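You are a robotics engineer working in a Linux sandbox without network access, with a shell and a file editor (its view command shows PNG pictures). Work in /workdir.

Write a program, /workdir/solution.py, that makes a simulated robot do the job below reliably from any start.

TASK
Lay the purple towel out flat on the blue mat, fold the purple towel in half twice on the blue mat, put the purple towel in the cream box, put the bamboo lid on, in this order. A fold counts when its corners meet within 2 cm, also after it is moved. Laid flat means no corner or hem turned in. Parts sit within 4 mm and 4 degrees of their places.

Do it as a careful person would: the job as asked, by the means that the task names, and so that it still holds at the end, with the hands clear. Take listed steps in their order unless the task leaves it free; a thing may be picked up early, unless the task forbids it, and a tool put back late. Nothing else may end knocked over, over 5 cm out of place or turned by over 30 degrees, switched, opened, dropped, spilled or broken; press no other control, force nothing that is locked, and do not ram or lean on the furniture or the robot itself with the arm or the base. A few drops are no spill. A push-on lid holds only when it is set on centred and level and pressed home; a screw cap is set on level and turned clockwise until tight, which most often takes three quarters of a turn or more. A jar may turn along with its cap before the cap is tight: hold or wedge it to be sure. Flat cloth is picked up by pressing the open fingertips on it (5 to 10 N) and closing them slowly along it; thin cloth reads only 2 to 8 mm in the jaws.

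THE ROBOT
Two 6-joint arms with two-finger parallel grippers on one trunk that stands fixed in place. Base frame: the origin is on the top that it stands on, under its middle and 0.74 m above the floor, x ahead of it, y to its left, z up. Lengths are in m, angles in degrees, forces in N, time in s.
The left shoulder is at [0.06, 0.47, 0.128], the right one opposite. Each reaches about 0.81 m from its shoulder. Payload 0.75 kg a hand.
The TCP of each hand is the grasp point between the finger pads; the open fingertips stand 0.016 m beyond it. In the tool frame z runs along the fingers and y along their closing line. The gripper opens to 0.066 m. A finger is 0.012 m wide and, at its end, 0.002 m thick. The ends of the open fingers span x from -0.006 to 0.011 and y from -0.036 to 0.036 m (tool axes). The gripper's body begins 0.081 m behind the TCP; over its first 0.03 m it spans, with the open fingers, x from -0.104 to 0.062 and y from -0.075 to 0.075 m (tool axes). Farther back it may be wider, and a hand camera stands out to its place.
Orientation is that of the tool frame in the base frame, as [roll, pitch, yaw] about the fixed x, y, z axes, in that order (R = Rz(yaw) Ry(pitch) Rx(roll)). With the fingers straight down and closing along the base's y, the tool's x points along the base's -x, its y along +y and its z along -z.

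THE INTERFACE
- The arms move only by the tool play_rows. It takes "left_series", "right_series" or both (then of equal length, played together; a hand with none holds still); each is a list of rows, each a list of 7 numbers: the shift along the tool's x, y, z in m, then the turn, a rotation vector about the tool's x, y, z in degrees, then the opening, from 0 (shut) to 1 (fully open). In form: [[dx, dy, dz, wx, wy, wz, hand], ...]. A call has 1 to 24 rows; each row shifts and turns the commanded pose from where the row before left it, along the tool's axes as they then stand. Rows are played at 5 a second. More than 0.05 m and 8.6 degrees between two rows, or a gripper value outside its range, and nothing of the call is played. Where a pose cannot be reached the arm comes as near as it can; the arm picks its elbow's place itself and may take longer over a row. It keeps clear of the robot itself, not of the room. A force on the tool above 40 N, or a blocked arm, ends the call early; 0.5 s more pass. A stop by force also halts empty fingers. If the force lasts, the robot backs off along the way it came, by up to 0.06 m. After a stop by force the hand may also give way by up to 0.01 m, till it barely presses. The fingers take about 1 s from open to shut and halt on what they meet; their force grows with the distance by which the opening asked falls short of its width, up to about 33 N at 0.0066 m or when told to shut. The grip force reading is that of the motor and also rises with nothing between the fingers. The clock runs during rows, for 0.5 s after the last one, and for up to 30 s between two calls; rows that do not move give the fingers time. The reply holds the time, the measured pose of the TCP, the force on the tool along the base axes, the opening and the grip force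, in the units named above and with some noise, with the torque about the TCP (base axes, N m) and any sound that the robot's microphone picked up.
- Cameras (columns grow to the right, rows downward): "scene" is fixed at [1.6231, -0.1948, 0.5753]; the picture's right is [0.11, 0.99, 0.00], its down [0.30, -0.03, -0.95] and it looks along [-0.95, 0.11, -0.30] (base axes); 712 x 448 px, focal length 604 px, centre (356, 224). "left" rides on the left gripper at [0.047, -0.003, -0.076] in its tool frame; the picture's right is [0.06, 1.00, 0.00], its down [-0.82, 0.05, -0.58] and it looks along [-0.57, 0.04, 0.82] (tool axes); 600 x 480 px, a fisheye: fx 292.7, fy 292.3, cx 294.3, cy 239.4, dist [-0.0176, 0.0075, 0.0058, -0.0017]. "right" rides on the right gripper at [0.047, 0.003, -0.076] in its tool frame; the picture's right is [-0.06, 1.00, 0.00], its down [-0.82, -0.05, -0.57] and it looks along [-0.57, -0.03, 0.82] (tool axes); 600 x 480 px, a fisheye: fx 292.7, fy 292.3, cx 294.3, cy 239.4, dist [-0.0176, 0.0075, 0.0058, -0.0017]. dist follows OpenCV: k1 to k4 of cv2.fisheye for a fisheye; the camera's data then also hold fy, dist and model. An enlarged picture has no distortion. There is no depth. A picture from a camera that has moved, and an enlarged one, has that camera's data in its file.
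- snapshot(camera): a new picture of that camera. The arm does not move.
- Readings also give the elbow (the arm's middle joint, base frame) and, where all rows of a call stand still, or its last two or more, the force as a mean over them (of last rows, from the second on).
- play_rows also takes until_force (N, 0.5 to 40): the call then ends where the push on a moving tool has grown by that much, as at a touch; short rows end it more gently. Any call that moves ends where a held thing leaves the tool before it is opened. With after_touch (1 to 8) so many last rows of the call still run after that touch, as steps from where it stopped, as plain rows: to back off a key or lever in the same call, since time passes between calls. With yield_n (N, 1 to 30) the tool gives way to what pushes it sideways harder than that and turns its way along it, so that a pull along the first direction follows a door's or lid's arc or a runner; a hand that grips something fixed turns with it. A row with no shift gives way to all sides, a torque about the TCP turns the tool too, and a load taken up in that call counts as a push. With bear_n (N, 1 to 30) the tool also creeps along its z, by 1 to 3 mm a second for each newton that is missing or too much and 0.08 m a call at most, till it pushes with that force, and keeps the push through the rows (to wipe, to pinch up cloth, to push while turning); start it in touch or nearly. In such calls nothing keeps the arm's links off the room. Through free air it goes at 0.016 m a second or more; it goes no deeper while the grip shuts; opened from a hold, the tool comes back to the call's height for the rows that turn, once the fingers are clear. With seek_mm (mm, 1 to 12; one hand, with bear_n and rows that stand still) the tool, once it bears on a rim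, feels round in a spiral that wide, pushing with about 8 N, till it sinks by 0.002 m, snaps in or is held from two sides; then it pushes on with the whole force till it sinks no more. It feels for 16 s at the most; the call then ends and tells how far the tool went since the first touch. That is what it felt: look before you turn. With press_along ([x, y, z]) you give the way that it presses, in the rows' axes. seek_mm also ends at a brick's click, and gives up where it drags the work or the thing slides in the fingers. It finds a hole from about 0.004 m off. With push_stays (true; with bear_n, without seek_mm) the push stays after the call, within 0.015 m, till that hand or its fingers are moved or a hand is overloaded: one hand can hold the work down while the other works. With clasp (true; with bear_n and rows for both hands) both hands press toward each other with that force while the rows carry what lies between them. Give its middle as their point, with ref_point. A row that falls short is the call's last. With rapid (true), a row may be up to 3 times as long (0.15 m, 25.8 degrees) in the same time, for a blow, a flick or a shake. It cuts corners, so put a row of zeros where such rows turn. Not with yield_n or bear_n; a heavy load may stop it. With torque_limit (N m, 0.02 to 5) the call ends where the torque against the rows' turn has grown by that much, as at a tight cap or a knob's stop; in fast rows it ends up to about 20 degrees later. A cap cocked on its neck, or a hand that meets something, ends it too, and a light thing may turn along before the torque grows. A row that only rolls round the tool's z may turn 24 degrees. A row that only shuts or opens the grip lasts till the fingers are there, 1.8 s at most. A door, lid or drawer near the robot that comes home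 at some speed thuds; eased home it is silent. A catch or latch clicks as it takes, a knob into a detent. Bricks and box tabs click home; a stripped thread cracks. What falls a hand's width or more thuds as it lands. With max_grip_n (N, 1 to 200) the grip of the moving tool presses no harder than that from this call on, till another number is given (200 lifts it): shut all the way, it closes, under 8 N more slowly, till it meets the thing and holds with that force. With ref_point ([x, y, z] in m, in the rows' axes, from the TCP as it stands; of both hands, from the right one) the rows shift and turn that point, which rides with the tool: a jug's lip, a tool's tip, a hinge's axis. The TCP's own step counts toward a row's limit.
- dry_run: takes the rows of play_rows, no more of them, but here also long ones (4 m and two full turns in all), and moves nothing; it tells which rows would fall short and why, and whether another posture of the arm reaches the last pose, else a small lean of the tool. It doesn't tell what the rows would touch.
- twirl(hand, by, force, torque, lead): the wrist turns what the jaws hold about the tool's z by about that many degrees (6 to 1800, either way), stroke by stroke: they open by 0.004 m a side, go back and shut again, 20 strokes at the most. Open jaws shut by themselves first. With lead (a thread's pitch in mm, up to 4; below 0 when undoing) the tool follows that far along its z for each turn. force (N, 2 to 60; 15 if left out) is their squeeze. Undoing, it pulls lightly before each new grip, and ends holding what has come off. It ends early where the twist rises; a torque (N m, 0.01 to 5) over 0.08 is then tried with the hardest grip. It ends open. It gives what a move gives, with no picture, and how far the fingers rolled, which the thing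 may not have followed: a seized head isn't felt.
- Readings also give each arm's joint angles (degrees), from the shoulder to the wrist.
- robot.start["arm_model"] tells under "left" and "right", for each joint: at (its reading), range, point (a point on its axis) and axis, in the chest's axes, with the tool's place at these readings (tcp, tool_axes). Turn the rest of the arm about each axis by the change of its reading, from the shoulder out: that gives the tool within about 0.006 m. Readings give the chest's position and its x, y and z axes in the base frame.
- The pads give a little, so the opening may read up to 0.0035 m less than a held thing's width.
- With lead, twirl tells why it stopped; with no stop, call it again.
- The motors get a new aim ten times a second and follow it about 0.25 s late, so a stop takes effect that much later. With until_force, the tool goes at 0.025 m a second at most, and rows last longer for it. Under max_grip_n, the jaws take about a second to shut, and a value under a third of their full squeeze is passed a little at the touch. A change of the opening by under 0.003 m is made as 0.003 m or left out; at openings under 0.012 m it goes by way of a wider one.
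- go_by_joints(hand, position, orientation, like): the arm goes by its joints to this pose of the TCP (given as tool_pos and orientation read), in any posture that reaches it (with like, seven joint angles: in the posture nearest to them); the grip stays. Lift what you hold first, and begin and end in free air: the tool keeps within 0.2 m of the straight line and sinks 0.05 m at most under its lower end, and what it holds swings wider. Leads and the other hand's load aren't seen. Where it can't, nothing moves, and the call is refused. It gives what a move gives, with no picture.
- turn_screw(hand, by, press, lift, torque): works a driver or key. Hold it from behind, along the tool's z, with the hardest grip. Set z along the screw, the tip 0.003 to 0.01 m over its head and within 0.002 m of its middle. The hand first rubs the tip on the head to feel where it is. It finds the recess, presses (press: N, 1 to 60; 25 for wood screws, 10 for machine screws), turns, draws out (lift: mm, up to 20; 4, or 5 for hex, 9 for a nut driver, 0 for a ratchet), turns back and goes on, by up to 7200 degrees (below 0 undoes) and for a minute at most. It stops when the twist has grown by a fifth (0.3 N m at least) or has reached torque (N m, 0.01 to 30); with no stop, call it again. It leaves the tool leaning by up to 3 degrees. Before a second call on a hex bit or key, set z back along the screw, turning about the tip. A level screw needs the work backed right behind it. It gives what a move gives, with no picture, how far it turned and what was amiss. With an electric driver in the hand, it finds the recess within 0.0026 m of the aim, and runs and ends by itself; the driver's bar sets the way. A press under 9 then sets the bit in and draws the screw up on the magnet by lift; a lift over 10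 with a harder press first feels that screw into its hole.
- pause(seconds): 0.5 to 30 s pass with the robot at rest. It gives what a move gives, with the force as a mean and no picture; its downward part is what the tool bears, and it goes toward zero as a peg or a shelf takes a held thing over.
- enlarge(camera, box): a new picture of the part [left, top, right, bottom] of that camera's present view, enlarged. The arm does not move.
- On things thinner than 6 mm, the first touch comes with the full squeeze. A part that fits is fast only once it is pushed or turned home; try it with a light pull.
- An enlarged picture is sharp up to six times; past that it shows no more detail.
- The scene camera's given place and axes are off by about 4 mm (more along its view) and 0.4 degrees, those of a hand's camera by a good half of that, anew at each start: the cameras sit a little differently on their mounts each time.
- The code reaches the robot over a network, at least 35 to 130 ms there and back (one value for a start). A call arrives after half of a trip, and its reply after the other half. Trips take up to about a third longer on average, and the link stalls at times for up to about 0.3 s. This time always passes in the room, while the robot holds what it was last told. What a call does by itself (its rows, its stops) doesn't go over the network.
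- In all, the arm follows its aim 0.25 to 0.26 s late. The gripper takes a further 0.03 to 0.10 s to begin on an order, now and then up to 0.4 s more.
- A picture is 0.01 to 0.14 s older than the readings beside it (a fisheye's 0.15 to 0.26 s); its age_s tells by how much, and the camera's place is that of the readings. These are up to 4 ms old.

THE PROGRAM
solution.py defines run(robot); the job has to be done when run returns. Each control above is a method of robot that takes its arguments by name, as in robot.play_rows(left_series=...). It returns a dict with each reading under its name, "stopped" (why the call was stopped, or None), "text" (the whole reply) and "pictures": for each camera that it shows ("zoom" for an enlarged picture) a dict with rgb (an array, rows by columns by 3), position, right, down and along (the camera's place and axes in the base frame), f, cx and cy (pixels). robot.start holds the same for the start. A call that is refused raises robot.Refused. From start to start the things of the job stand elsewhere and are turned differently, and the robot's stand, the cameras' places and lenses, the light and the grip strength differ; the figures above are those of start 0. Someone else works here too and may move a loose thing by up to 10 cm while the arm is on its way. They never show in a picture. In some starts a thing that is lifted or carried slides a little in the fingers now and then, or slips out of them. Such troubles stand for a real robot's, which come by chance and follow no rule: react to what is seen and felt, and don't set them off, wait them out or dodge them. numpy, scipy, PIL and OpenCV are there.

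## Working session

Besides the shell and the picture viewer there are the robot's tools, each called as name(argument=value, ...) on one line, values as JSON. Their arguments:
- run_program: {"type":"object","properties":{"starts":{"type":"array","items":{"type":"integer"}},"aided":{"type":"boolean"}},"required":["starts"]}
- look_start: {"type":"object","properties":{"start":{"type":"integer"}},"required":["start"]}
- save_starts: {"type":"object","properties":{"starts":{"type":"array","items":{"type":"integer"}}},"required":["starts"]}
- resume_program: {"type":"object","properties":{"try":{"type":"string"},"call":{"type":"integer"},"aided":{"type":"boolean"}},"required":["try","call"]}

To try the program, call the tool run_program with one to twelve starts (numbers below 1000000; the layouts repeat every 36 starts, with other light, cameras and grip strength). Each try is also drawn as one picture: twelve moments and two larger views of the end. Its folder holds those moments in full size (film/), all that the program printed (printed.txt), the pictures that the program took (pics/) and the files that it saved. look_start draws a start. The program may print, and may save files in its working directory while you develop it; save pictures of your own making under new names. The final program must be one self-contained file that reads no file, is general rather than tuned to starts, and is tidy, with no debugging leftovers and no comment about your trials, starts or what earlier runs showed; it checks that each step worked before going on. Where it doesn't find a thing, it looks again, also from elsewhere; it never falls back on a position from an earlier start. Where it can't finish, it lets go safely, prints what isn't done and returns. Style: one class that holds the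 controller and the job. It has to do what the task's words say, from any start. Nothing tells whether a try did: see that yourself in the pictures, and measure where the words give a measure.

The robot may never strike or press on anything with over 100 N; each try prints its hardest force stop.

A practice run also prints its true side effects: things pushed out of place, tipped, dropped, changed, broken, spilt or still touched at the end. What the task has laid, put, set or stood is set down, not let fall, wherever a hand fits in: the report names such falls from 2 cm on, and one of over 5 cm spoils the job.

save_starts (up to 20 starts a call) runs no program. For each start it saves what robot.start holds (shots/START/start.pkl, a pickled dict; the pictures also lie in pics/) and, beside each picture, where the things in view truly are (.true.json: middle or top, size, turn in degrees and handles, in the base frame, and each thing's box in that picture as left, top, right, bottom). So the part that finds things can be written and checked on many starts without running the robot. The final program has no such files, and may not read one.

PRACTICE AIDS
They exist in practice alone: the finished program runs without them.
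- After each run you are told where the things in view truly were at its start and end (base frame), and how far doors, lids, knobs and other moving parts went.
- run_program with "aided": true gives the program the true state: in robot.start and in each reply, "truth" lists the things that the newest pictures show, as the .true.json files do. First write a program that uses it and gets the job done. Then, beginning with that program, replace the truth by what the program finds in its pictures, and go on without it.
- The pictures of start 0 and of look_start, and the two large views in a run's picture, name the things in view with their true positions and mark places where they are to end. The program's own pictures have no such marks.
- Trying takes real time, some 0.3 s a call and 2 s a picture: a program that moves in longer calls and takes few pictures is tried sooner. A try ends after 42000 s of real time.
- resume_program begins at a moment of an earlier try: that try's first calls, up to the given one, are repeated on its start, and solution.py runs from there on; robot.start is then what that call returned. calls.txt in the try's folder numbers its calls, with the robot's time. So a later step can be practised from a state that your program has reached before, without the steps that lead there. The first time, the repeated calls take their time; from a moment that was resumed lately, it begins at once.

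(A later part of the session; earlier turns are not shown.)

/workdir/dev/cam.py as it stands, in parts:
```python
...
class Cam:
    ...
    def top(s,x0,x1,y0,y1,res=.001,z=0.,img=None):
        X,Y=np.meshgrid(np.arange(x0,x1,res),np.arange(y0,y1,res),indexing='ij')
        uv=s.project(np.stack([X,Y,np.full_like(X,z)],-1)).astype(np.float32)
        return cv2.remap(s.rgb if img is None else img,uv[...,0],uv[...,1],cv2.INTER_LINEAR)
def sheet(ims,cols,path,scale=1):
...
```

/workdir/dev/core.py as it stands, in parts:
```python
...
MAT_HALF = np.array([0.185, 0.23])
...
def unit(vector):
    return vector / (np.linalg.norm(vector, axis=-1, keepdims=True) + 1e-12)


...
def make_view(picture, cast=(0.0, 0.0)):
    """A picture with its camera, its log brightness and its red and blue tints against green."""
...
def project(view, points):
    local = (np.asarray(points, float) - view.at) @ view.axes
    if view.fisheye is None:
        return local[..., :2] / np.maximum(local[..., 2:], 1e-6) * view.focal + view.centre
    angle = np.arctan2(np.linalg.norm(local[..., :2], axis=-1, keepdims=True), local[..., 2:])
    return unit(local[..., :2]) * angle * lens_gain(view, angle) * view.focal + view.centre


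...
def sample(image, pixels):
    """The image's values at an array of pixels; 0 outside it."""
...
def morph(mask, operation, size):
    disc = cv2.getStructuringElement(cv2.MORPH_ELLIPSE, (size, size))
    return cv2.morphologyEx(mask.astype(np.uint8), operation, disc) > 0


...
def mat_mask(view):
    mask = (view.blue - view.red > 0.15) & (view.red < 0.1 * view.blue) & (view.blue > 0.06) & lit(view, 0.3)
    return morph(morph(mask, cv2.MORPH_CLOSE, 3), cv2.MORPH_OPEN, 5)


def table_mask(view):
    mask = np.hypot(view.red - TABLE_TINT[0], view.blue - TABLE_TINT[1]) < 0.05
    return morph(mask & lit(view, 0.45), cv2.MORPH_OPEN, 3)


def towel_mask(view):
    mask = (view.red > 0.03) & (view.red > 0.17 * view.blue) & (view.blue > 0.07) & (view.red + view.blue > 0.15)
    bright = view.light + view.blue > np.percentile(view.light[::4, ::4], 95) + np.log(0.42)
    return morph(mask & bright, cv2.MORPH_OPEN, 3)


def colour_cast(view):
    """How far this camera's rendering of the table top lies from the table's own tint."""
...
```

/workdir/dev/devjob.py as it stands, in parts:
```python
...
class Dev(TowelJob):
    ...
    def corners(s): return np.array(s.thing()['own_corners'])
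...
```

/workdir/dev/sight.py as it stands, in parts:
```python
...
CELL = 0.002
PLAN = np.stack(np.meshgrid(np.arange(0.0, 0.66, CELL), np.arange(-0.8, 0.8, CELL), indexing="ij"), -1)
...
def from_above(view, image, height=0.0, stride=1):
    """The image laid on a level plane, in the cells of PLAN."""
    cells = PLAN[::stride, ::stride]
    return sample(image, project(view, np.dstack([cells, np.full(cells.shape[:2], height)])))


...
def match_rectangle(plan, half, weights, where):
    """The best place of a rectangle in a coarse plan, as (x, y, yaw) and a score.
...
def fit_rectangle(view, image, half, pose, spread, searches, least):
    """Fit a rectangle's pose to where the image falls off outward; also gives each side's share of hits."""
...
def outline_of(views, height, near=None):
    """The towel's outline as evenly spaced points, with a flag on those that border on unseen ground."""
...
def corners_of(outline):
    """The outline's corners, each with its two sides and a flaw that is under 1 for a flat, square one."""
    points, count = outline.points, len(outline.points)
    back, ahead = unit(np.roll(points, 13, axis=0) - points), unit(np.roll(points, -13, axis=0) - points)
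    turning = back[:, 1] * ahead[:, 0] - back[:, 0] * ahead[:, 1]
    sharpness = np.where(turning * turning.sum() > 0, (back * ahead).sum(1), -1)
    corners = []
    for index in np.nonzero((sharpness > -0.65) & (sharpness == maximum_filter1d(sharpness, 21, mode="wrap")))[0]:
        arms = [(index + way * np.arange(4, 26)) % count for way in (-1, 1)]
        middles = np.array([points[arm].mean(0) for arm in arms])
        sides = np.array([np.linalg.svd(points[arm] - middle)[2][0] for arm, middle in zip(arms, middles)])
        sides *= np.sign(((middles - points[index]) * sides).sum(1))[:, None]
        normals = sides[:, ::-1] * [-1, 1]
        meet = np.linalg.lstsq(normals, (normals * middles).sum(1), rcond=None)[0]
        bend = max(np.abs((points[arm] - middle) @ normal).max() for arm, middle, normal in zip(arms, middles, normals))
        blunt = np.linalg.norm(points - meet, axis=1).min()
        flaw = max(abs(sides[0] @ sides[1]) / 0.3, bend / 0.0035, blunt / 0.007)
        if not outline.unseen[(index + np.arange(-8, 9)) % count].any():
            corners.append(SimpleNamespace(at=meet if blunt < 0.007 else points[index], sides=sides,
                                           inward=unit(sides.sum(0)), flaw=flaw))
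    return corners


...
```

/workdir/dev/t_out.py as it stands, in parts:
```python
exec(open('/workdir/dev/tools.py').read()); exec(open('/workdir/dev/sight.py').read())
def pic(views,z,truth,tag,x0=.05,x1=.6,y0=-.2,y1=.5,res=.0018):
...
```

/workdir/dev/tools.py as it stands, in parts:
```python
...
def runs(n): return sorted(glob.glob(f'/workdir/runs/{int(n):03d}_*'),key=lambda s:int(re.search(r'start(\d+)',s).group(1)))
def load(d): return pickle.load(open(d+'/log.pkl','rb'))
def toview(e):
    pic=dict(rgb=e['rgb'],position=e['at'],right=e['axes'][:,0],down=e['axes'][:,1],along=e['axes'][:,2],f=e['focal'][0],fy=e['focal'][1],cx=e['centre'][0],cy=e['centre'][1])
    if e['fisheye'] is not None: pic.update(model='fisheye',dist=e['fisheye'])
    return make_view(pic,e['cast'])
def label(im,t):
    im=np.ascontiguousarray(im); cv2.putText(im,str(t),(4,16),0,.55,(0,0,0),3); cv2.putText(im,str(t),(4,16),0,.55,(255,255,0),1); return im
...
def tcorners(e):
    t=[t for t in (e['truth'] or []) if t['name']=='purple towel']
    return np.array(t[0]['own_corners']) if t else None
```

View /workdir/view/a.png

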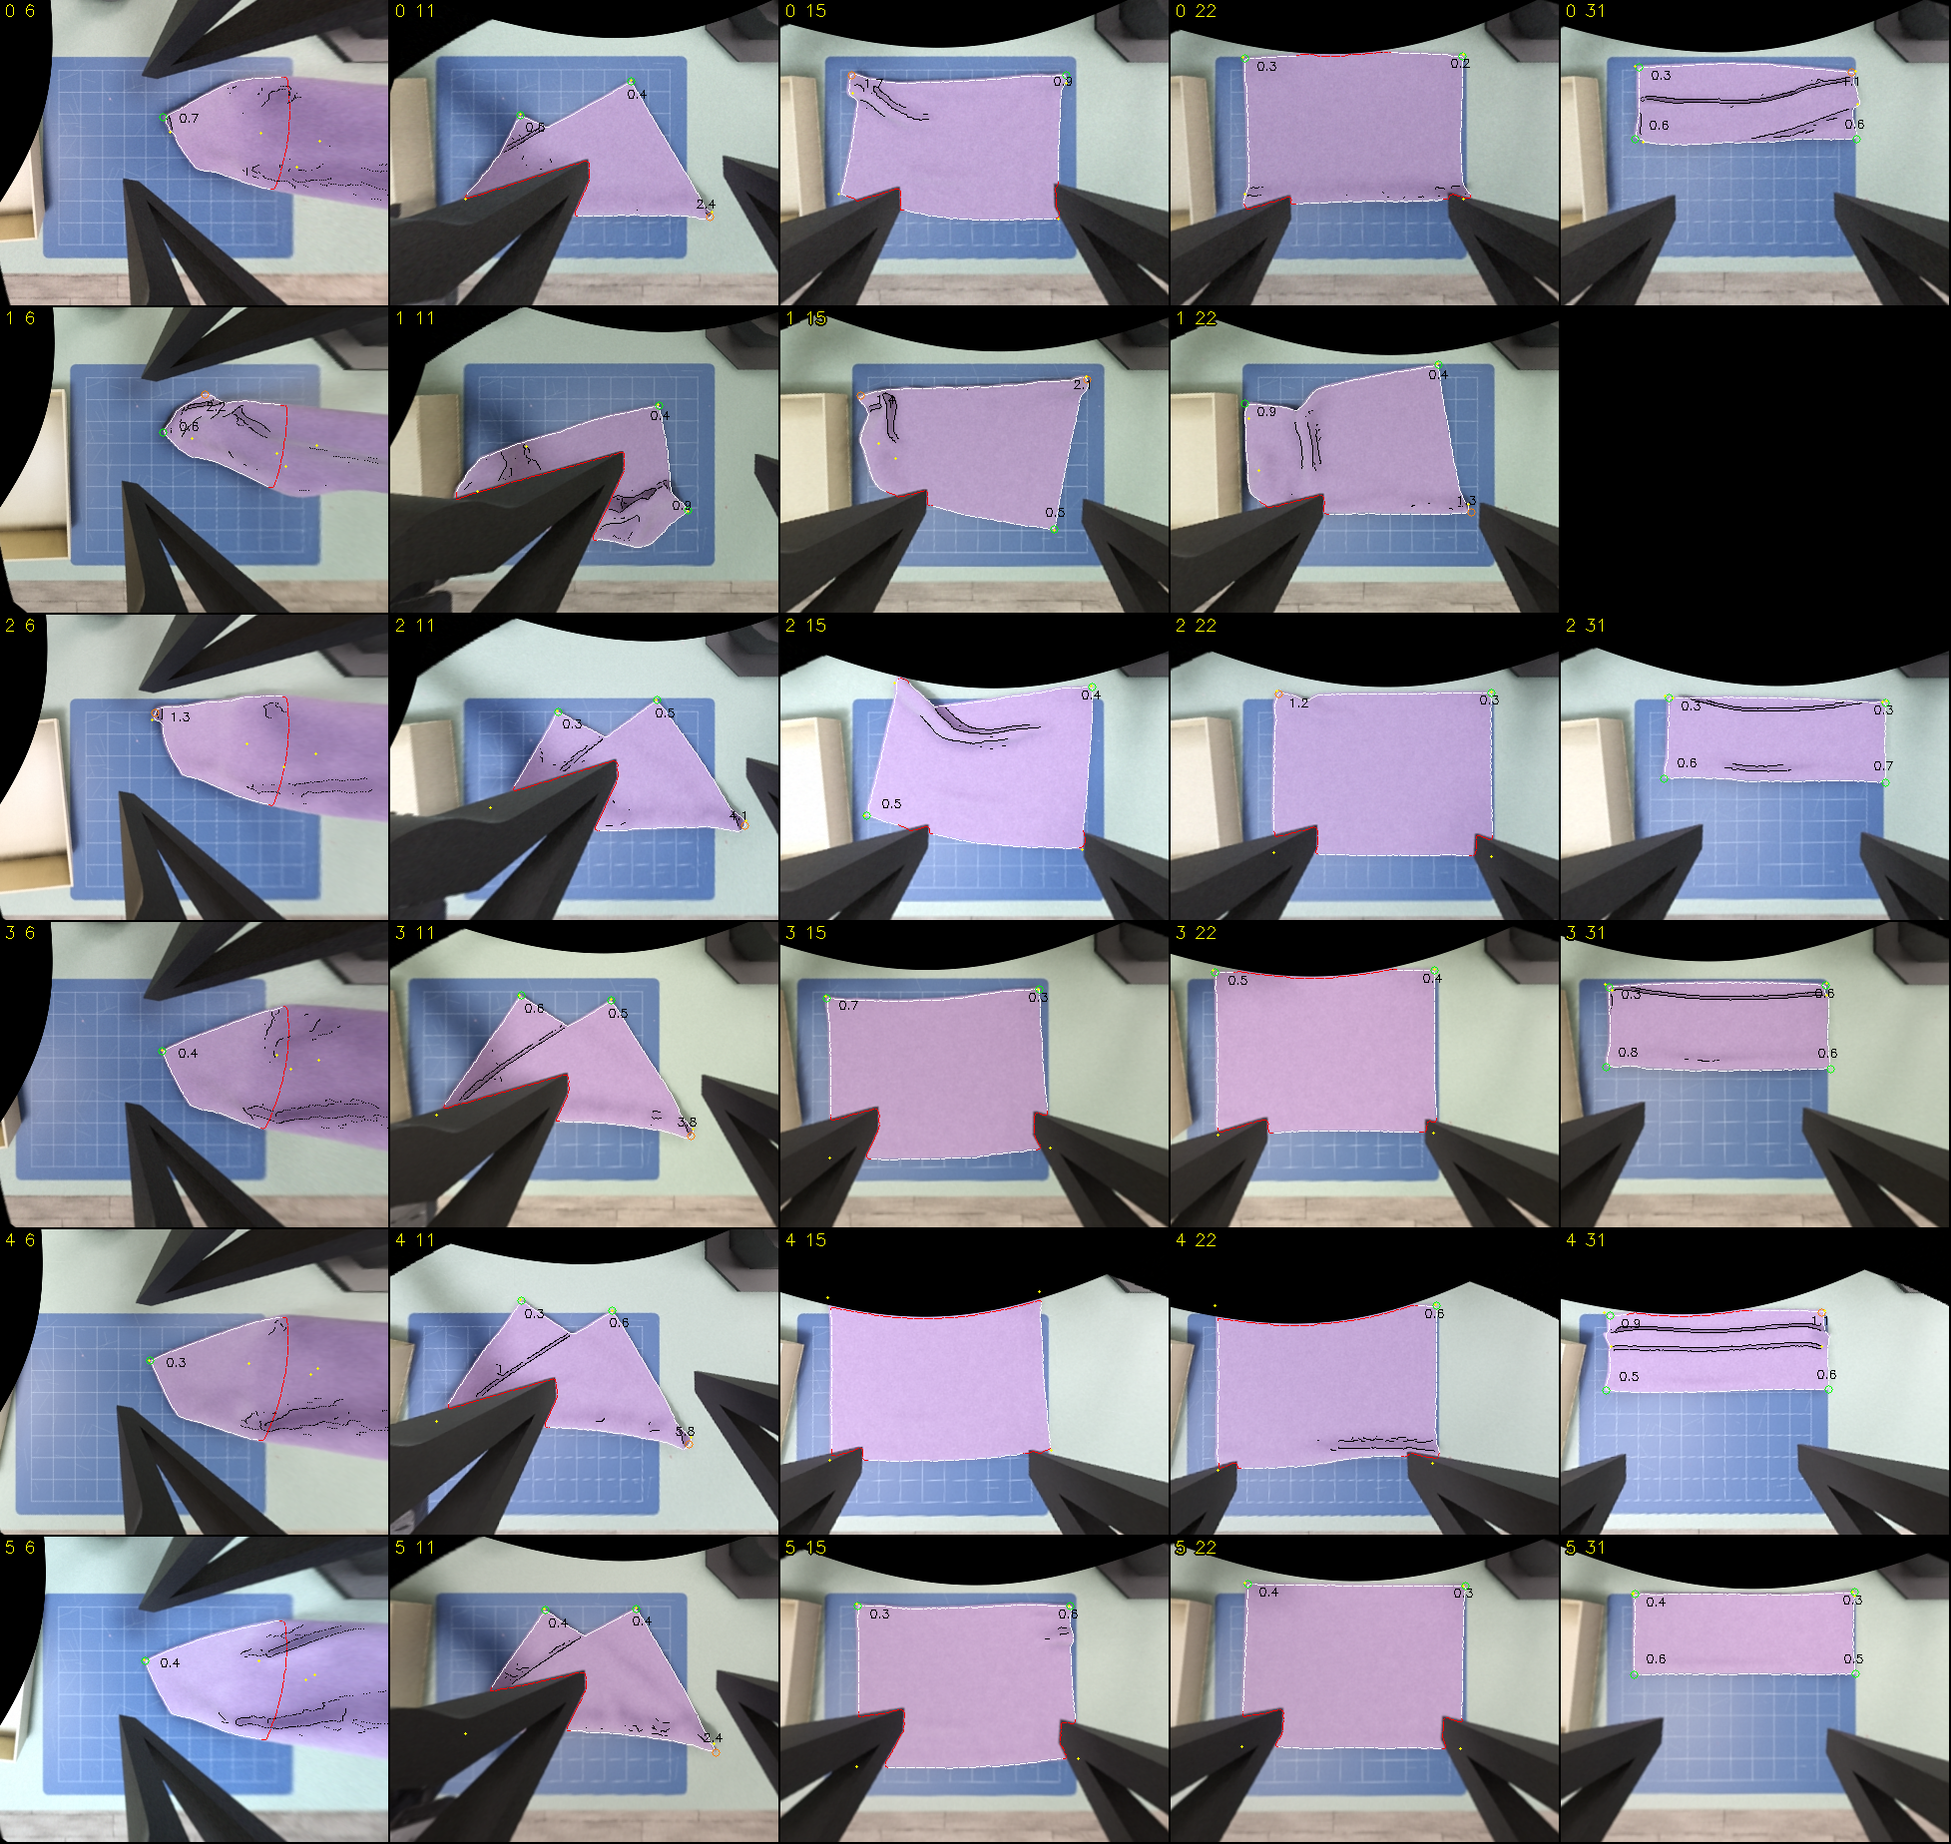

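```bash
cd /workdir && cat > dev/t_out2.py <<'E'
__name__='x'
exec(open('/workdir/dev/t_out.py').read())
ims=[]
for d in runs(11):
    V,C=load(d); L=[i for i,v in enumerate(V) if v['name']=='left']
    tc=tcorners(V[L[2]])
    ims.append(pic([toview(V[i]) for i in (L[2],L[3],L[1])],.01,tc,d[-2:],.12,.6,.2,.7,.0016))
for d in runs(8):
    V,C=load(d)
    for i in (3,8,12,17,25):
        if i>=len(V): continue
        c=V[i]['at']
        ims.append(pic([toview(V[i])],.005,tcorners(V[i]),f'{d[-1]} {i}',c[0]-.16,c[0]+.16,c[1]-.16,c[1]+.16,.0011))
sheet(ims[:8],4,'/workdir/view/a.png'); sheet(ims[8:],6,'/workdir/view/b.png')
E
time python3 dev/t_out2.py
```

```text
10 0.0331  2.2:(1,-2)
11 0.0233  2.5:(5,6) 2.3:(4,-3) 2.7:(14,-6)
12 0.0236  1.4:(4,4) 2.2:(2,-6)
13 0.0218  2.0:(-1,-4)
14 0.0237  2.8:(5,2) 2.5:(2,-9) 2.4:(5,17)
15 0.0241  1.3:(5,6) 2.8:(1,-2)
16 0.0352  2.6:(-3,-10)
17 0.0347  2.4:(-0,-8)
0 3 0.0164  2.1:(-4,-2)
0 8 0.0131 
0 12 0.0286  0.5:(1,2)
0 17 0.029  0.4:(-2,-0)
0 25 0.0309  0.7:(2,1)
1 3 0.0142  3.0:(-5,-2)
1 8 0.0145 
1 12 0.0188  1.1:(-2,-0)
1 17 0.0241  0.4:(-1,-1)
2 3 0.0133  2.4:(-2,0)
2 8 0.0201  1.4:(-3,15)
2 12 0.0302  0.5:(-0,2)
2 17 0.0219  0.4:(-2,-3)
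2 25 0.018  0.7:(4,-5)
3 3 0.0149  2.1:(-3,-2)
3 8 0.0137  0.4:(2,-0)
3 12 0.0315  0.4:(1,2)
3 17 0.0273  0.3:(-2,-0)
3 25 0.0255  0.2:(1,-3)
4 3 0.0122  2.4:(-1,0)
4 8 0.0202  0.2:(-16,-1)
4 12 0.0301  0.5:(-0,2)
4 17 0.0244  0.4:(-0,-0)
4 25 0.0242  0.2:(2,-2)
5 3 0.0103  2.4:(-1,1)
5 8 0.0188  0.4:(3,0)
5 12 0.0276  0.5:(0,2)
5 17 0.0218  0.4:(-1,-1)
5 25 0.0232  0.3:(1,-4)
real	0m11.342s
user	0m10.564s
sys	0m1.162s
```

View /workdir/view/a.png

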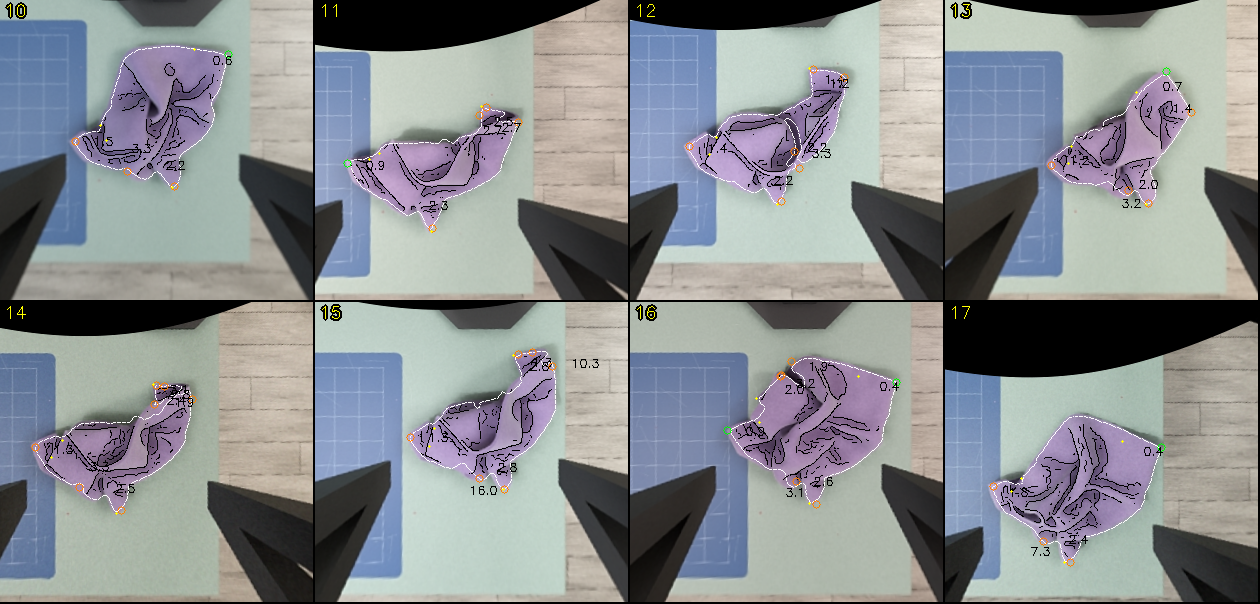

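View /workdir/view/b.png

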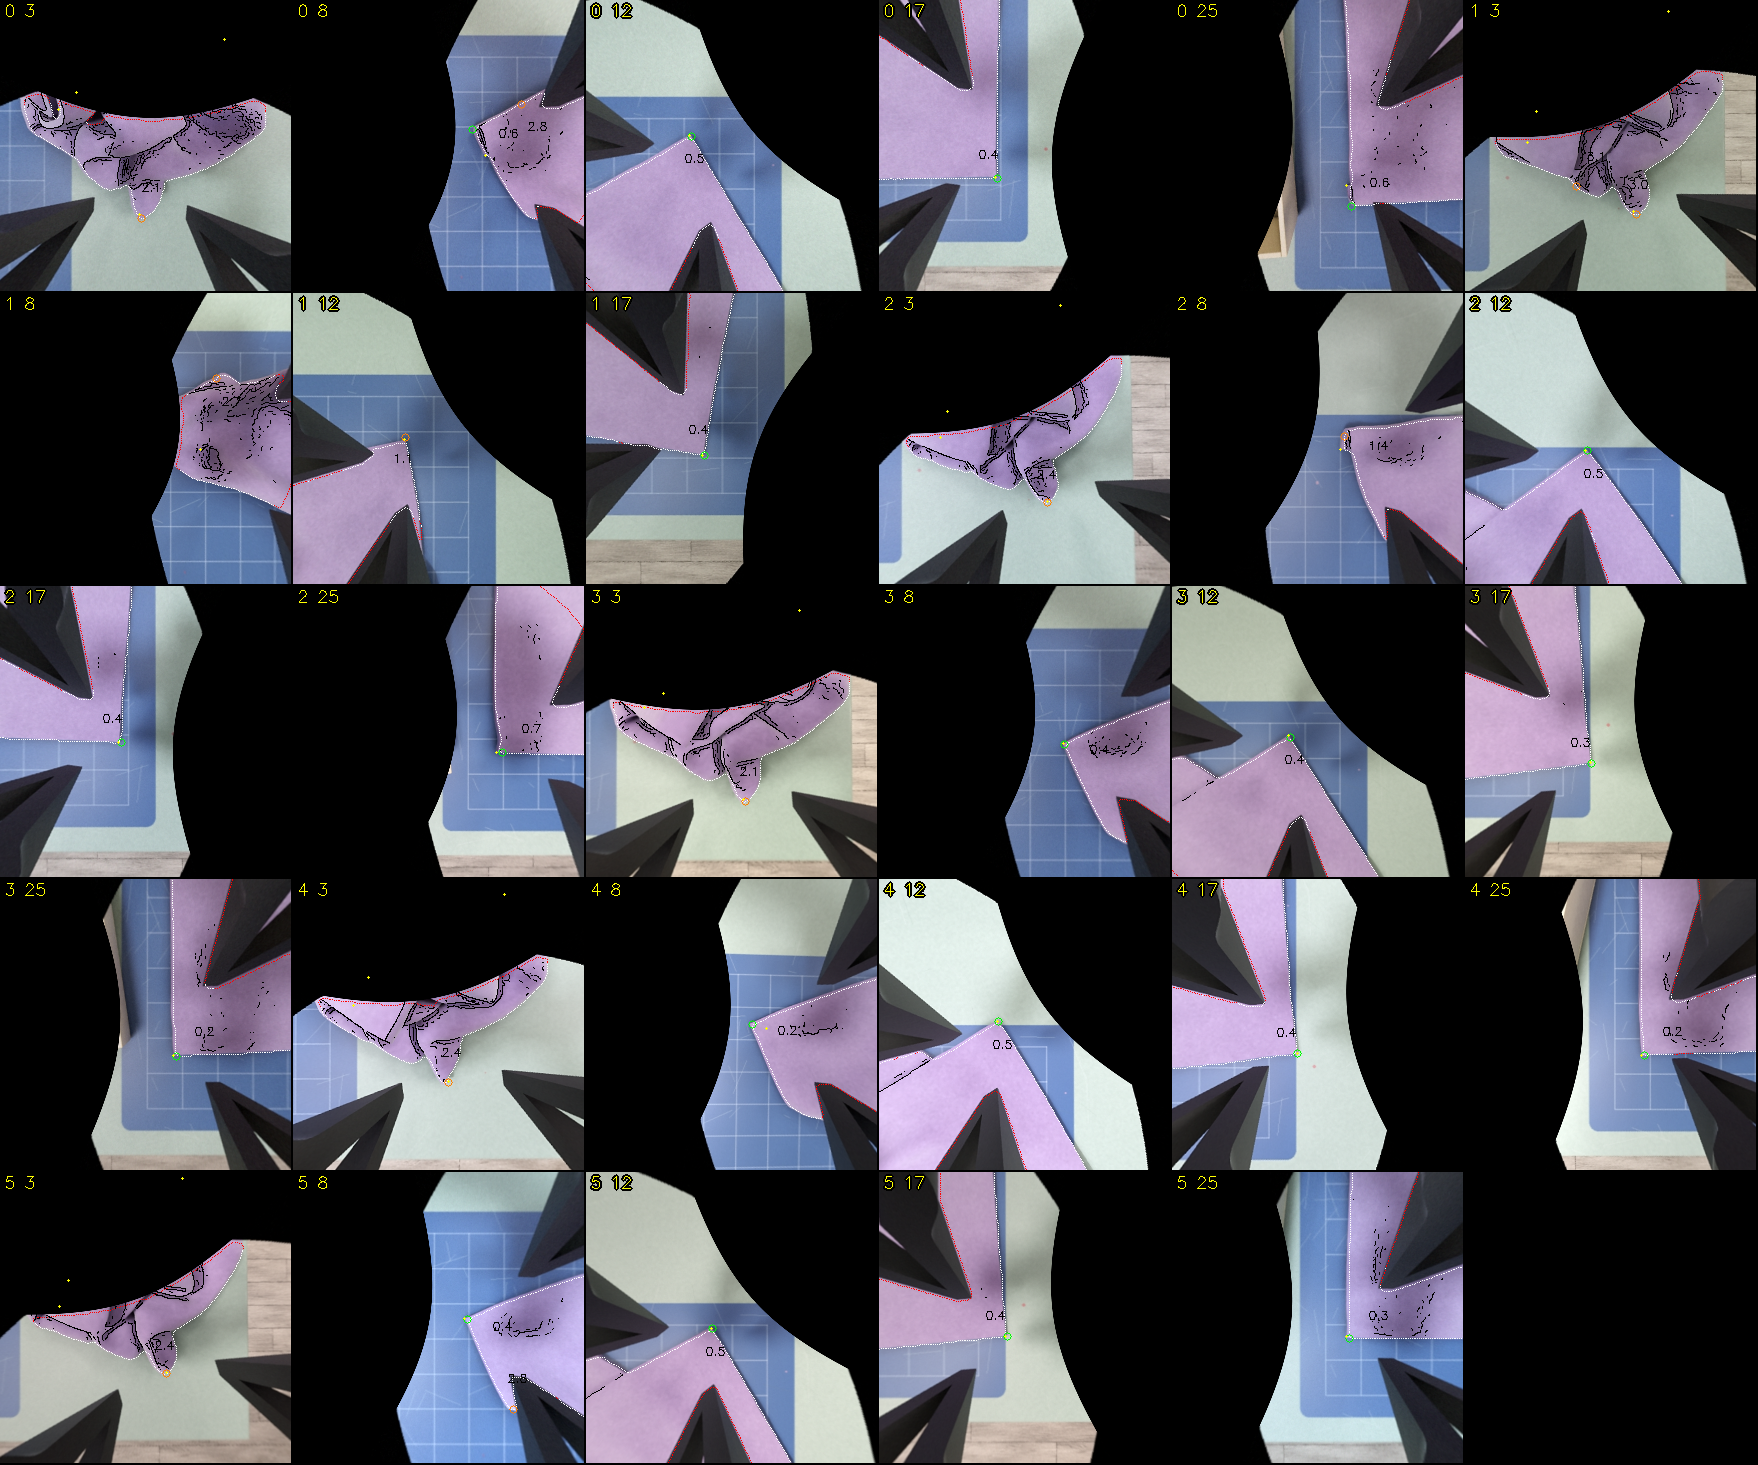

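```bash
cd /workdir && python3 - <<'E'
s=open('dev/sight.py').read()
s=s.replace("""            corners.append(SimpleNamespace(at=meet if blunt < 0.007 else points[index], sides=sides,
                                           inward=unit(sides.sum(0)), flaw=flaw))""","""            corners.append(SimpleNamespace(at=meet if flaw < 1.2 else points[index], sides=sides, flaw=flaw,
                                           inward=unit(back[index] + ahead[index]), sharpness=sharpness[index]))""")
open('dev/sight.py','w').write(s)
E
cat > dev/t_mat.py <<'E'
exec(open('/workdir/dev/tools.py').read()); exec(open('/workdir/dev/sight.py').read())
import json
where=(PLAN[...,0]>.15)&(PLAN[...,0]<.55)&(np.abs(PLAN[...,1])<.5)
np.set_printoptions(formatter={'float':lambda x:f'{x:5.1f}'})
for n in list(range(38))+[72,73]:
    st=pickle.load(open(f'/workdir/shots/{n}/start.pkl','rb')); pic=st['pictures']['scene']
    t=[t for t in json.load(open(f'/workdir/shots/{n}/pics/000_scene.true.json'))['things'] if t['name']=='blue mat'][0]
    v=make_view(pic,colour_cast(make_view(pic)))
    img=mat_mask(v).astype(np.float32)-table_mask(v)
    p,s=match_rectangle(from_above(v,img,0,2),MAT_HALF,(.2,.4,-.4),where)
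    q,h=fit_rectangle(v,cv2.GaussianBlur(img,(0,0),1.2),MAT_HALF,np.array([*p[:2],0,p[2],0,0]),np.array([.02,.02,.01,2,.4,.4]),(.04,.02),.6)
    print(n,(p[:2]-t['top'][:2])*1000,p[2],round(float(s),2),'|',(q[:3]-t['top'])*1000,q[3:],h)
for d in runs(11)+runs(8):
    V,C=load(d); L=[i for i,v in enumerate(V) if v['name']=='left']
    ids=(L[2],L[3],L[1]) if '011' in d else (0,1)
    tc=tcorners(V[ids[0]]) if '011' in d else tcorners(V[1]); o=outline_of([toview(V[i]) for i in ids],.01)
    print(d[-11:],[(round(float(c.sharpness),2),int(np.linalg.norm(tc[:,:2]-c.at,axis=1).argmin()) if np.linalg.norm(tc[:,:2]-c.at,axis=1).min()<.018 else '-') for c in sorted(corners_of(o),key=lambda c:-c.sharpness)])
E
time python3 dev/t_mat.py
```

```text
0 [-15.0  11.0] 0.0 0.58 | [  5.8   0.5  11.0] [  0.1  -0.6  -0.2] [  1.0   1.0   0.6   0.2]
1 [  9.0   5.0] 0.0 0.71 | [ 14.7  -4.7   5.4] [ -0.2  -0.0   0.0] [  0.9   1.0   1.0   0.2]
2 [  7.0  17.0] 0.0 0.57 | [ 19.5  -8.9   8.6] [ -0.6  -0.2   0.0] [  0.6   1.0   0.7   0.2]
3 [  5.0   9.0] 0.0 0.8 | [ 11.0   8.1   3.3] [ -0.4  -0.3  -0.4] [  1.0   1.0   1.0   0.3]
4 [ 19.0   5.0] 0.0 0.73 | [ 17.2   6.3  -0.1] [ -0.2  -0.2   0.1] [  1.0   1.0   0.5   0.5]
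5 [ -7.0   3.0] 0.0 0.47 | [ -7.0   3.0   0.0] [  0.0   0.0   0.0] [  0.0   0.0   0.0   0.0]
6 [  3.0   1.0] 0.0 0.81 | [  3.0   0.8   0.3] [  0.1  -0.3   0.5] [  1.0   1.0   0.8   0.5]
7 [ -1.0 -19.0] 0.0 0.69 | [ -1.6 -12.8  -2.2] [  0.1  -0.4  -0.5] [  0.8   1.0   0.9   0.3]
8 [  5.0   3.0] 0.0 0.62 | [ 17.4  -5.4   6.0] [  0.2  -0.3  -0.3] [  0.9   1.0   0.6   0.2]
9 [ -5.0 -15.0] 0.0 0.66 | [ 11.9  -6.6  11.7] [  0.4  -0.5  -0.1] [  1.0   1.0   0.8   1.0]
10 [  9.0  -1.0] 0.0 0.74 | [ 16.7  -2.2   4.7] [  0.2  -0.2  -0.1] [  1.0   1.0   0.7   0.3]
11 [ -9.0  -7.0] 0.0 0.69 | [  2.3   2.0  10.5] [ -0.2  -0.3  -0.0] [  1.0   1.0   0.7   0.3]
12 [  1.0   3.0] 0.0 0.79 | [  7.1   6.8   5.4] [ -0.2  -0.3   0.1] [  1.0   1.0   0.5   1.0]
13 [ 11.0   9.0] 0.0 0.61 | [ 23.5  -8.8   6.2] [ -0.3  -0.2   0.2] [  0.7   1.0   0.6   0.2]
14 [ -5.0  -3.0] 0.0 0.65 | [  5.8   7.5  11.4] [  0.2  -0.3   0.2] [  1.0   1.0   0.5   0.2]
15 [  3.0  -1.0] 0.0 0.69 | [  7.6   7.4   6.5] [  0.2   0.1  -0.3] [  1.0   1.0   0.6   0.4]
16 [ -1.0  -3.0] 0.0 0.71 | [  7.2  -4.4   4.2] [ -0.1  -0.3  -0.3] [  1.0   1.0   0.7   0.4]
17 [ -9.0   5.0] 0.0 0.64 | [  6.8  12.1   8.9] [ -0.5  -0.3   0.1] [  1.0   1.0   0.4   0.3]
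18 [ 11.0  -3.0] 0.0 0.62 | [  8.2  -0.9  -2.4] [ -0.1   0.3  -0.2] [  0.7   1.0   0.7   0.2]
19 [  3.0   1.0] 0.0 0.71 | [ 10.5   2.5   5.0] [ -0.3  -0.2  -0.3] [  1.0   1.0   0.7   0.2]
20 [ -9.0  -3.0] 0.0 0.62 | [  7.9  -4.2  14.9] [  0.0  -0.6  -0.3] [  1.0   1.0   0.7   1.0]
21 [ -5.0   5.0] 0.0 0.68 | [ -1.5 -11.4   8.8] [ -0.1  -0.5  -0.1] [  0.9   1.0   0.9   0.3]
22 [  7.0   1.0] 0.0 0.82 | [  9.1   0.0   2.1] [ -0.3  -0.3  -0.3] [  1.0   1.0   0.8   0.7]
23 [  7.0   5.0] 0.0 0.81 | [ 12.7   6.7   4.8] [  0.1  -0.3   0.3] [  1.0   1.0   0.8   0.6]
24 [ 15.0   1.0] 0.0 0.72 | [ 20.6   3.8   2.1] [ -0.0  -0.1  -0.1] [  1.0   1.0   0.3   0.2]
25 [ -1.0   1.0] 0.0 0.66 | [  4.3  -9.9   4.7] [ -0.2  -0.3  -0.0] [  0.8   1.0   0.8   0.2]
26 [ -5.0   5.0] 0.0 0.67 | [  2.9   5.2   3.5] [ -0.5  -0.2  -0.0] [  0.9   0.8   0.0   0.1]
27 [  7.0   1.0] 0.0 0.71 | [  6.7   1.9   1.0] [  0.2   0.3  -0.2] [  1.0   1.0   0.5   0.3]
28 [ 11.0  -7.0] 0.0 0.73 | [ 10.9  -4.7  -1.3] [ -0.1   0.1  -0.1] [  0.9   1.0   0.8   0.3]
29 [-11.0   7.0] 0.0 0.64 | [  6.9 -13.8  11.4] [  0.5   0.1   0.5] [  0.8   1.0   1.0   0.3]
30 [ -1.0   5.0] 0.0 0.7 | [ 15.1   7.1   8.5] [ -0.3  -0.4   0.1] [  1.0   1.0   0.8   0.5]
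31 [  5.0  -1.0] 0.0 0.71 | [ 13.4  -6.2   3.5] [  0.2  -0.2  -0.1] [  0.9   1.0   0.8   0.4]
32 [ -5.0  37.0] 0.0 0.51 | [ 12.9  -4.2  15.3] [ -0.4  -0.3   0.3] [  0.8   1.0   0.7   0.3]
33 [  9.0   3.0] 0.0 0.73 | [ 20.3  -4.0   6.6] [  0.0  -0.1  -0.0] [  1.0   1.0   0.7   0.5]
34 [ 19.0   9.0] 0.0 0.8 | [ 13.1   4.5  -3.0] [ -0.1  -0.1   0.1] [  1.0   1.0   0.6   0.8]
35 [ -9.0   5.0] 0.0 0.53 | [  9.0  -3.2  14.3] [  0.0  -0.7  -0.1] [  1.0   1.0   0.6   0.3]
36 [-11.0   7.0] 0.0 0.63 | [ -3.1 -12.0   8.0] [  0.4  -0.2   0.3] [  0.9   1.0   0.7   0.2]
37 [  9.0   1.0] 0.0 0.78 | [  8.4   2.4  -0.1] [  0.2  -0.3   0.4] [  1.0   1.0   1.0   0.3]
72 [  9.0  -5.0] 0.0 0.7 | [ 13.2  -4.4   1.6] [  0.1  -0.2  -0.2] [  1.0   1.0   0.7   0.2]
73 [  5.0   9.0] 0.0 0.68 | [ 16.3  -2.1   7.9] [ -0.3  -0.3  -0.1] [  1.0   1.0   1.0   0.2]
011_start10 [(0.28, 1), (-0.01, '-'), (-0.13, '-'), (-0.54, '-')]
011_start11 [(0.46, 1), (0.28, '-'), (0.15, '-'), (0.1, '-'), (0.08, 2)]
011_start12 [(0.46, '-'), (0.38, 1), (0.07, '-'), (0.07, 2), (-0.2, '-'), (-0.35, '-')]
011_start13 [(0.36, 1), (-0.16, '-'), (-0.17, '-'), (-0.63, '-'), (-0.64, '-')]
011_start14 [(0.55, '-'), (0.38, 1), (-0.01, 2), (-0.12, '-'), (-0.12, '-'), (-0.35, '-'), (-0.43, '-')]
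011_start15 [(0.44, 1), (0.31, '-'), (0.05, 2), (-0.2, '-'), (-0.4, '-'), (-0.43, '-')]
011_start16 [(0.39, 1), (0.23, '-'), (0.0, '-'), (-0.17, '-'), (-0.26, '-'), (-0.38, '-'), (-0.56, 3)]
011_start17 [(0.38, 1), (-0.01, '-'), (-0.16, '-'), (-0.65, '-')]
/008_start0 [(0.34, 1), (0.01, '-'), (-0.02, '-'), (-0.12, '-')]
/008_start1 [(0.02, 2), (-0.24, '-'), (-0.27, '-'), (-0.63, '-')]
/008_start2 [(0.87, '-'), (0.06, 2), (-0.24, '-'), (-0.4, '-'), (-0.41, '-'), (-0.51, '-'), (-0.55, '-')]
/008_start3 [(0.17, '-'), (-0.02, 2), (-0.14, '-')]
/008_start4 [(0.38, 1), (0.02, 2), (0.02, '-'), (-0.02, '-')]
/008_start5 [(0.04, 2), (-0.15, '-'), (-0.37, '-')]
real	1m11.629s
user	1m10.547s
sys	0m1.348s
```

```bash
cd /workdir && grep -h "TOWEL hang\|TOWEL tail\|TOWEL diag" runs/008_start*/log.txt runs/007_start*/log.txt | cut -c1-150; cat > dev/t_hang.py <<'E'
exec(open('/workdir/dev/tools.py').read()); exec(open('/workdir/dev/sight.py').read())
ims=[]
for d in runs(8)+runs(7):
    V,C=load(d); e=V[5]; v=toview(e); top=e['poses']['left'][:3]
    y,z=np.meshgrid(top[1]+np.arange(-.2,.2,CELL),np.arange(-.02,top[2],CELL))
    px=project(v,np.stack([0*y+top[0],y,z],-1))
    m=morph(sample(towel_mask(v),px)>.5,cv2.MORPH_CLOSE,5)
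    n,lab,st,_=cv2.connectedComponentsWithStats(m.astype(np.uint8)); k=1+st[1:,4].argmax()
    print(d[-11:],top.round(3),z[lab==k].min().round(3),tcorners(e)[:,2].min())
    im=sample(v.rgb,px).astype(np.uint8); im2=im.copy(); im2[lab==k]=(255,0,0)
    ims.append(label(np.hstack([im,im2])[::-1],d[-8:]))
sheet(ims,4,'/workdir/view/a.png')
E
python3 dev/t_hang.py
```

```text
   TOWEL hang [[0.297, -0.015, 0.174], [0.306, 0.066, 0.485], [0.273, -0.007, 0.275], [0.252, -0.039, 0.065]] open 0.15 top 0.518 {'centre': [0.291, 0
   TOWEL tail [[0.289, 0.27, 0.005], [0.303, 0.376, 0.277], [0.328, 0.306, 0.047], [0.287, 0.106, 0.003]] open 0.31 top 0.291 {'centre': [0.286, 0.27,
   TOWEL diag [[0.147, 0.073, 0.125], [0.166, 0.393, 0.262], [0.178, 0.25, 0.043], [0.172, -0.053, 0.253]] open 0.23 top 0.276 {'centre': [0.164, 0.14
   TOWEL hang [[0.311, 0.031, 0.171], [0.299, 0.089, 0.493], [0.257, -0.006, 0.281], [0.244, -0.043, 0.071]] open 0.16 top 0.521 {'centre': [0.286, 0.
   TOWEL tail [[0.313, 0.299, 0.004], [0.299, 0.37, 0.281], [0.338, 0.314, 0.044], [0.286, 0.146, 0.003]] open 0.24 top 0.294 {'centre': [0.286, 0.265
   TOWEL diag [[0.141, 0.083, 0.119], [0.158, 0.438, 0.272], [0.141, 0.298, 0.052], [0.193, -0.013, 0.139]] open 0.17 top 0.285 {'centre': [0.153, 0.1
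   TOWEL hang [[0.251, 0.001, 0.173], [0.299, 0.07, 0.477], [0.258, 0.035, 0.274], [0.243, -0.069, 0.077]] open 0.14 top 0.518 {'centre': [0.273, 0.00
   TOWEL tail [[0.282, 0.244, 0.004], [0.3, 0.369, 0.248], [0.313, 0.308, 0.027], [0.239, 0.074, 0.005]] open 0.32 top 0.272 {'centre': [0.283, 0.26, 
   TOWEL diag [[0.115, 0.115, 0.064], [0.161, 0.438, 0.25], [0.18, 0.301, 0.044], [0.155, -0.012, 0.253]] open 0.25 top 0.281 {'centre': [0.153, 0.206
   TOWEL hang [[0.287, -0.001, 0.173], [0.3, 0.08, 0.49], [0.275, -0.003, 0.288], [0.285, -0.028, 0.07]] open 0.15 top 0.52 {'centre': [0.292, 0.016, 
   TOWEL tail [[0.289, 0.298, 0.005], [0.298, 0.375, 0.277], [0.311, 0.342, 0.048], [0.281, 0.091, 0.003]] open 0.34 top 0.291 {'centre': [0.308, 0.28
   TOWEL diag [[0.08, 0.046, 0.048], [0.163, 0.342, 0.27], [0.145, 0.207, 0.052], [0.164, -0.107, 0.258]] open 0.3 top 0.284 {'centre': [0.163, 0.118,
   TOWEL hang [[0.314, -0.025, 0.181], [0.308, 0.065, 0.488], [0.288, -0.019, 0.291], [0.29, -0.038, 0.078]] open 0.15 top 0.525 {'centre': [0.298, 0.
   TOWEL tail [[0.292, 0.248, 0.003], [0.301, 0.373, 0.256], [0.316, 0.357, 0.03], [0.285, 0.069, 0.003]] open 0.36 top 0.28 {'centre': [0.313, 0.27, 
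   TOWEL diag [[0.102, 0.039, 0.034], [0.161, 0.336, 0.257], [0.179, 0.203, 0.047], [0.151, -0.102, 0.271]] open 0.27 top 0.281 {'centre': [0.156, 0.1
   TOWEL hang [[0.285, -0.012, 0.188], [0.296, 0.07, 0.496], [0.274, -0.016, 0.283], [0.276, -0.004, 0.075]] open 0.13 top 0.525 {'centre': [0.283, 0.
   TOWEL tail [[0.274, 0.267, 0.005], [0.298, 0.367, 0.268], [0.32, 0.336, 0.031], [0.272, 0.059, 0.003]] open 0.35 top 0.282 {'centre': [0.303, 0.26,
   TOWEL diag [[0.082, 0.093, 0.036], [0.157, 0.386, 0.258], [0.151, 0.246, 0.035], [0.156, -0.046, 0.259]] open 0.3 top 0.272 {'centre': [0.157, 0.16
   TOWEL hang [[0.373, 0.012, 0.178], [0.342, 0.018, 0.489], [0.321, 0.002, 0.279], [0.236, 0.004, 0.069]] open 0.12 top 0.523 {'centre': [0.312, 0.00
   TOWEL hang [[0.365, 0.027, 0.137], [0.325, -0.01, 0.518], [0.339, 0.037, 0.25], [0.275, 0.074, 0.03]] open 0.14 top 0.518 {'centre': [0.332, 0.024,
   TOWEL hang [[0.361, 0.043, 0.14], [0.325, -0.007, 0.52], [0.362, 0.048, 0.252], [0.286, 0.068, 0.032]] open 0.13 top 0.52 {'centre': [0.339, 0.021,
   TOWEL hang [[0.319, 0.015, 0.147], [0.347, 0.014, 0.518], [0.296, 0.03, 0.253], [0.243, 0.016, 0.04]] open 0.13 top 0.518 {'centre': [0.313, 0.016,
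   TOWEL hang [[0.425, 0.022, 0.145], [0.328, 0.014, 0.523], [0.302, 0.023, 0.249], [0.31, 0.03, 0.028]] open 0.13 top 0.523 {'centre': [0.337, 0.025,
   TOWEL hang [[0.318, 0.001, 0.168], [0.332, 0.033, 0.512], [0.303, 0.007, 0.27], [0.294, 0.03, 0.057]] open 0.13 top 0.531 {'centre': [0.317, 0.018,
   TOWEL hang [[0.317, 0.012, 0.147], [0.334, 0.029, 0.518], [0.302, 0.014, 0.242], [0.285, 0.005, 0.027]] open 0.14 top 0.518 {'centre': [0.316, 0.01
   TOWEL hang [[0.347, 0.049, 0.136], [0.323, 0.031, 0.514], [0.321, 0.014, 0.232], [0.293, -0.003, 0.013]] open 0.15 top 0.514 {'centre': [0.336, 0.0
   TOWEL hang [[0.282, 0.02, 0.176], [0.334, 0.016, 0.487], [0.305, 0.039, 0.291], [0.247, 0.007, 0.069]] open 0.1 top 0.521 {'centre': [0.301, 0.011,
   TOWEL hang [[0.349, 0.056, 0.136], [0.323, -0.011, 0.519], [0.336, 0.006, 0.259], [0.327, 0.095, 0.034]] open 0.14 top 0.521 {'centre': [0.335, 0.0
   TOWEL hang [[0.367, 0.043, 0.133], [0.322, -0.009, 0.518], [0.343, 0.007, 0.258], [0.321, 0.02, 0.032]] open 0.13 top 0.519 {'centre': [0.333, 0.01
   TOWEL hang [[0.288, 0.054, 0.148], [0.343, 0.011, 0.514], [0.328, 0.029, 0.265], [0.255, 0.039, 0.038]] open 0.12 top 0.516 {'centre': [0.305, 0.01
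   TOWEL hang [[0.405, 0.031, 0.147], [0.329, 0.004, 0.522], [0.339, 0.015, 0.258], [0.311, 0.041, 0.03]] open 0.13 top 0.522 {'centre': [0.34, 0.029,
   TOWEL hang [[0.394, -0.1, 0.185], [0.338, 0.027, 0.497], [0.329, 0.002, 0.285], [0.237, 0.009, 0.064]] open 0.13 top 0.525 {'centre': [0.313, 0.001
   TOWEL hang [[0.399, 0.047, 0.151], [0.341, 0.025, 0.518], [0.317, -0.007, 0.262], [0.249, 0.021, 0.033]] open 0.13 top 0.518 {'centre': [0.309, 0.0
   TOWEL hang [[0.34, 0.092, 0.141], [0.324, 0.016, 0.519], [0.309, -0.009, 0.254], [0.314, 0.053, 0.018]] open 0.11 top 0.519 {'centre': [0.342, 0.03
/008_start0 [0.301 0.044 0.499] 0.098 0.065
/008_start1 [0.298 0.048 0.494] 0.102 0.071
/008_start2 [0.3   0.051 0.492] 0.104 0.077
/008_start3 [0.298 0.047 0.498] 0.084 0.07
/008_start4 [0.306 0.047 0.496] 0.086 0.078
/008_start5 [0.301 0.048 0.498] 0.116 0.075
/007_start0 [ 0.332 -0.001  0.507] 0.116 0.069
/007_start1 [ 0.333 -0.     0.505] 0.06 0.028
/007_start2 [ 0.33  -0.002  0.5  ] 0.108 0.069
/007_start3 [ 0.333 -0.     0.505] 0.056 0.03
```

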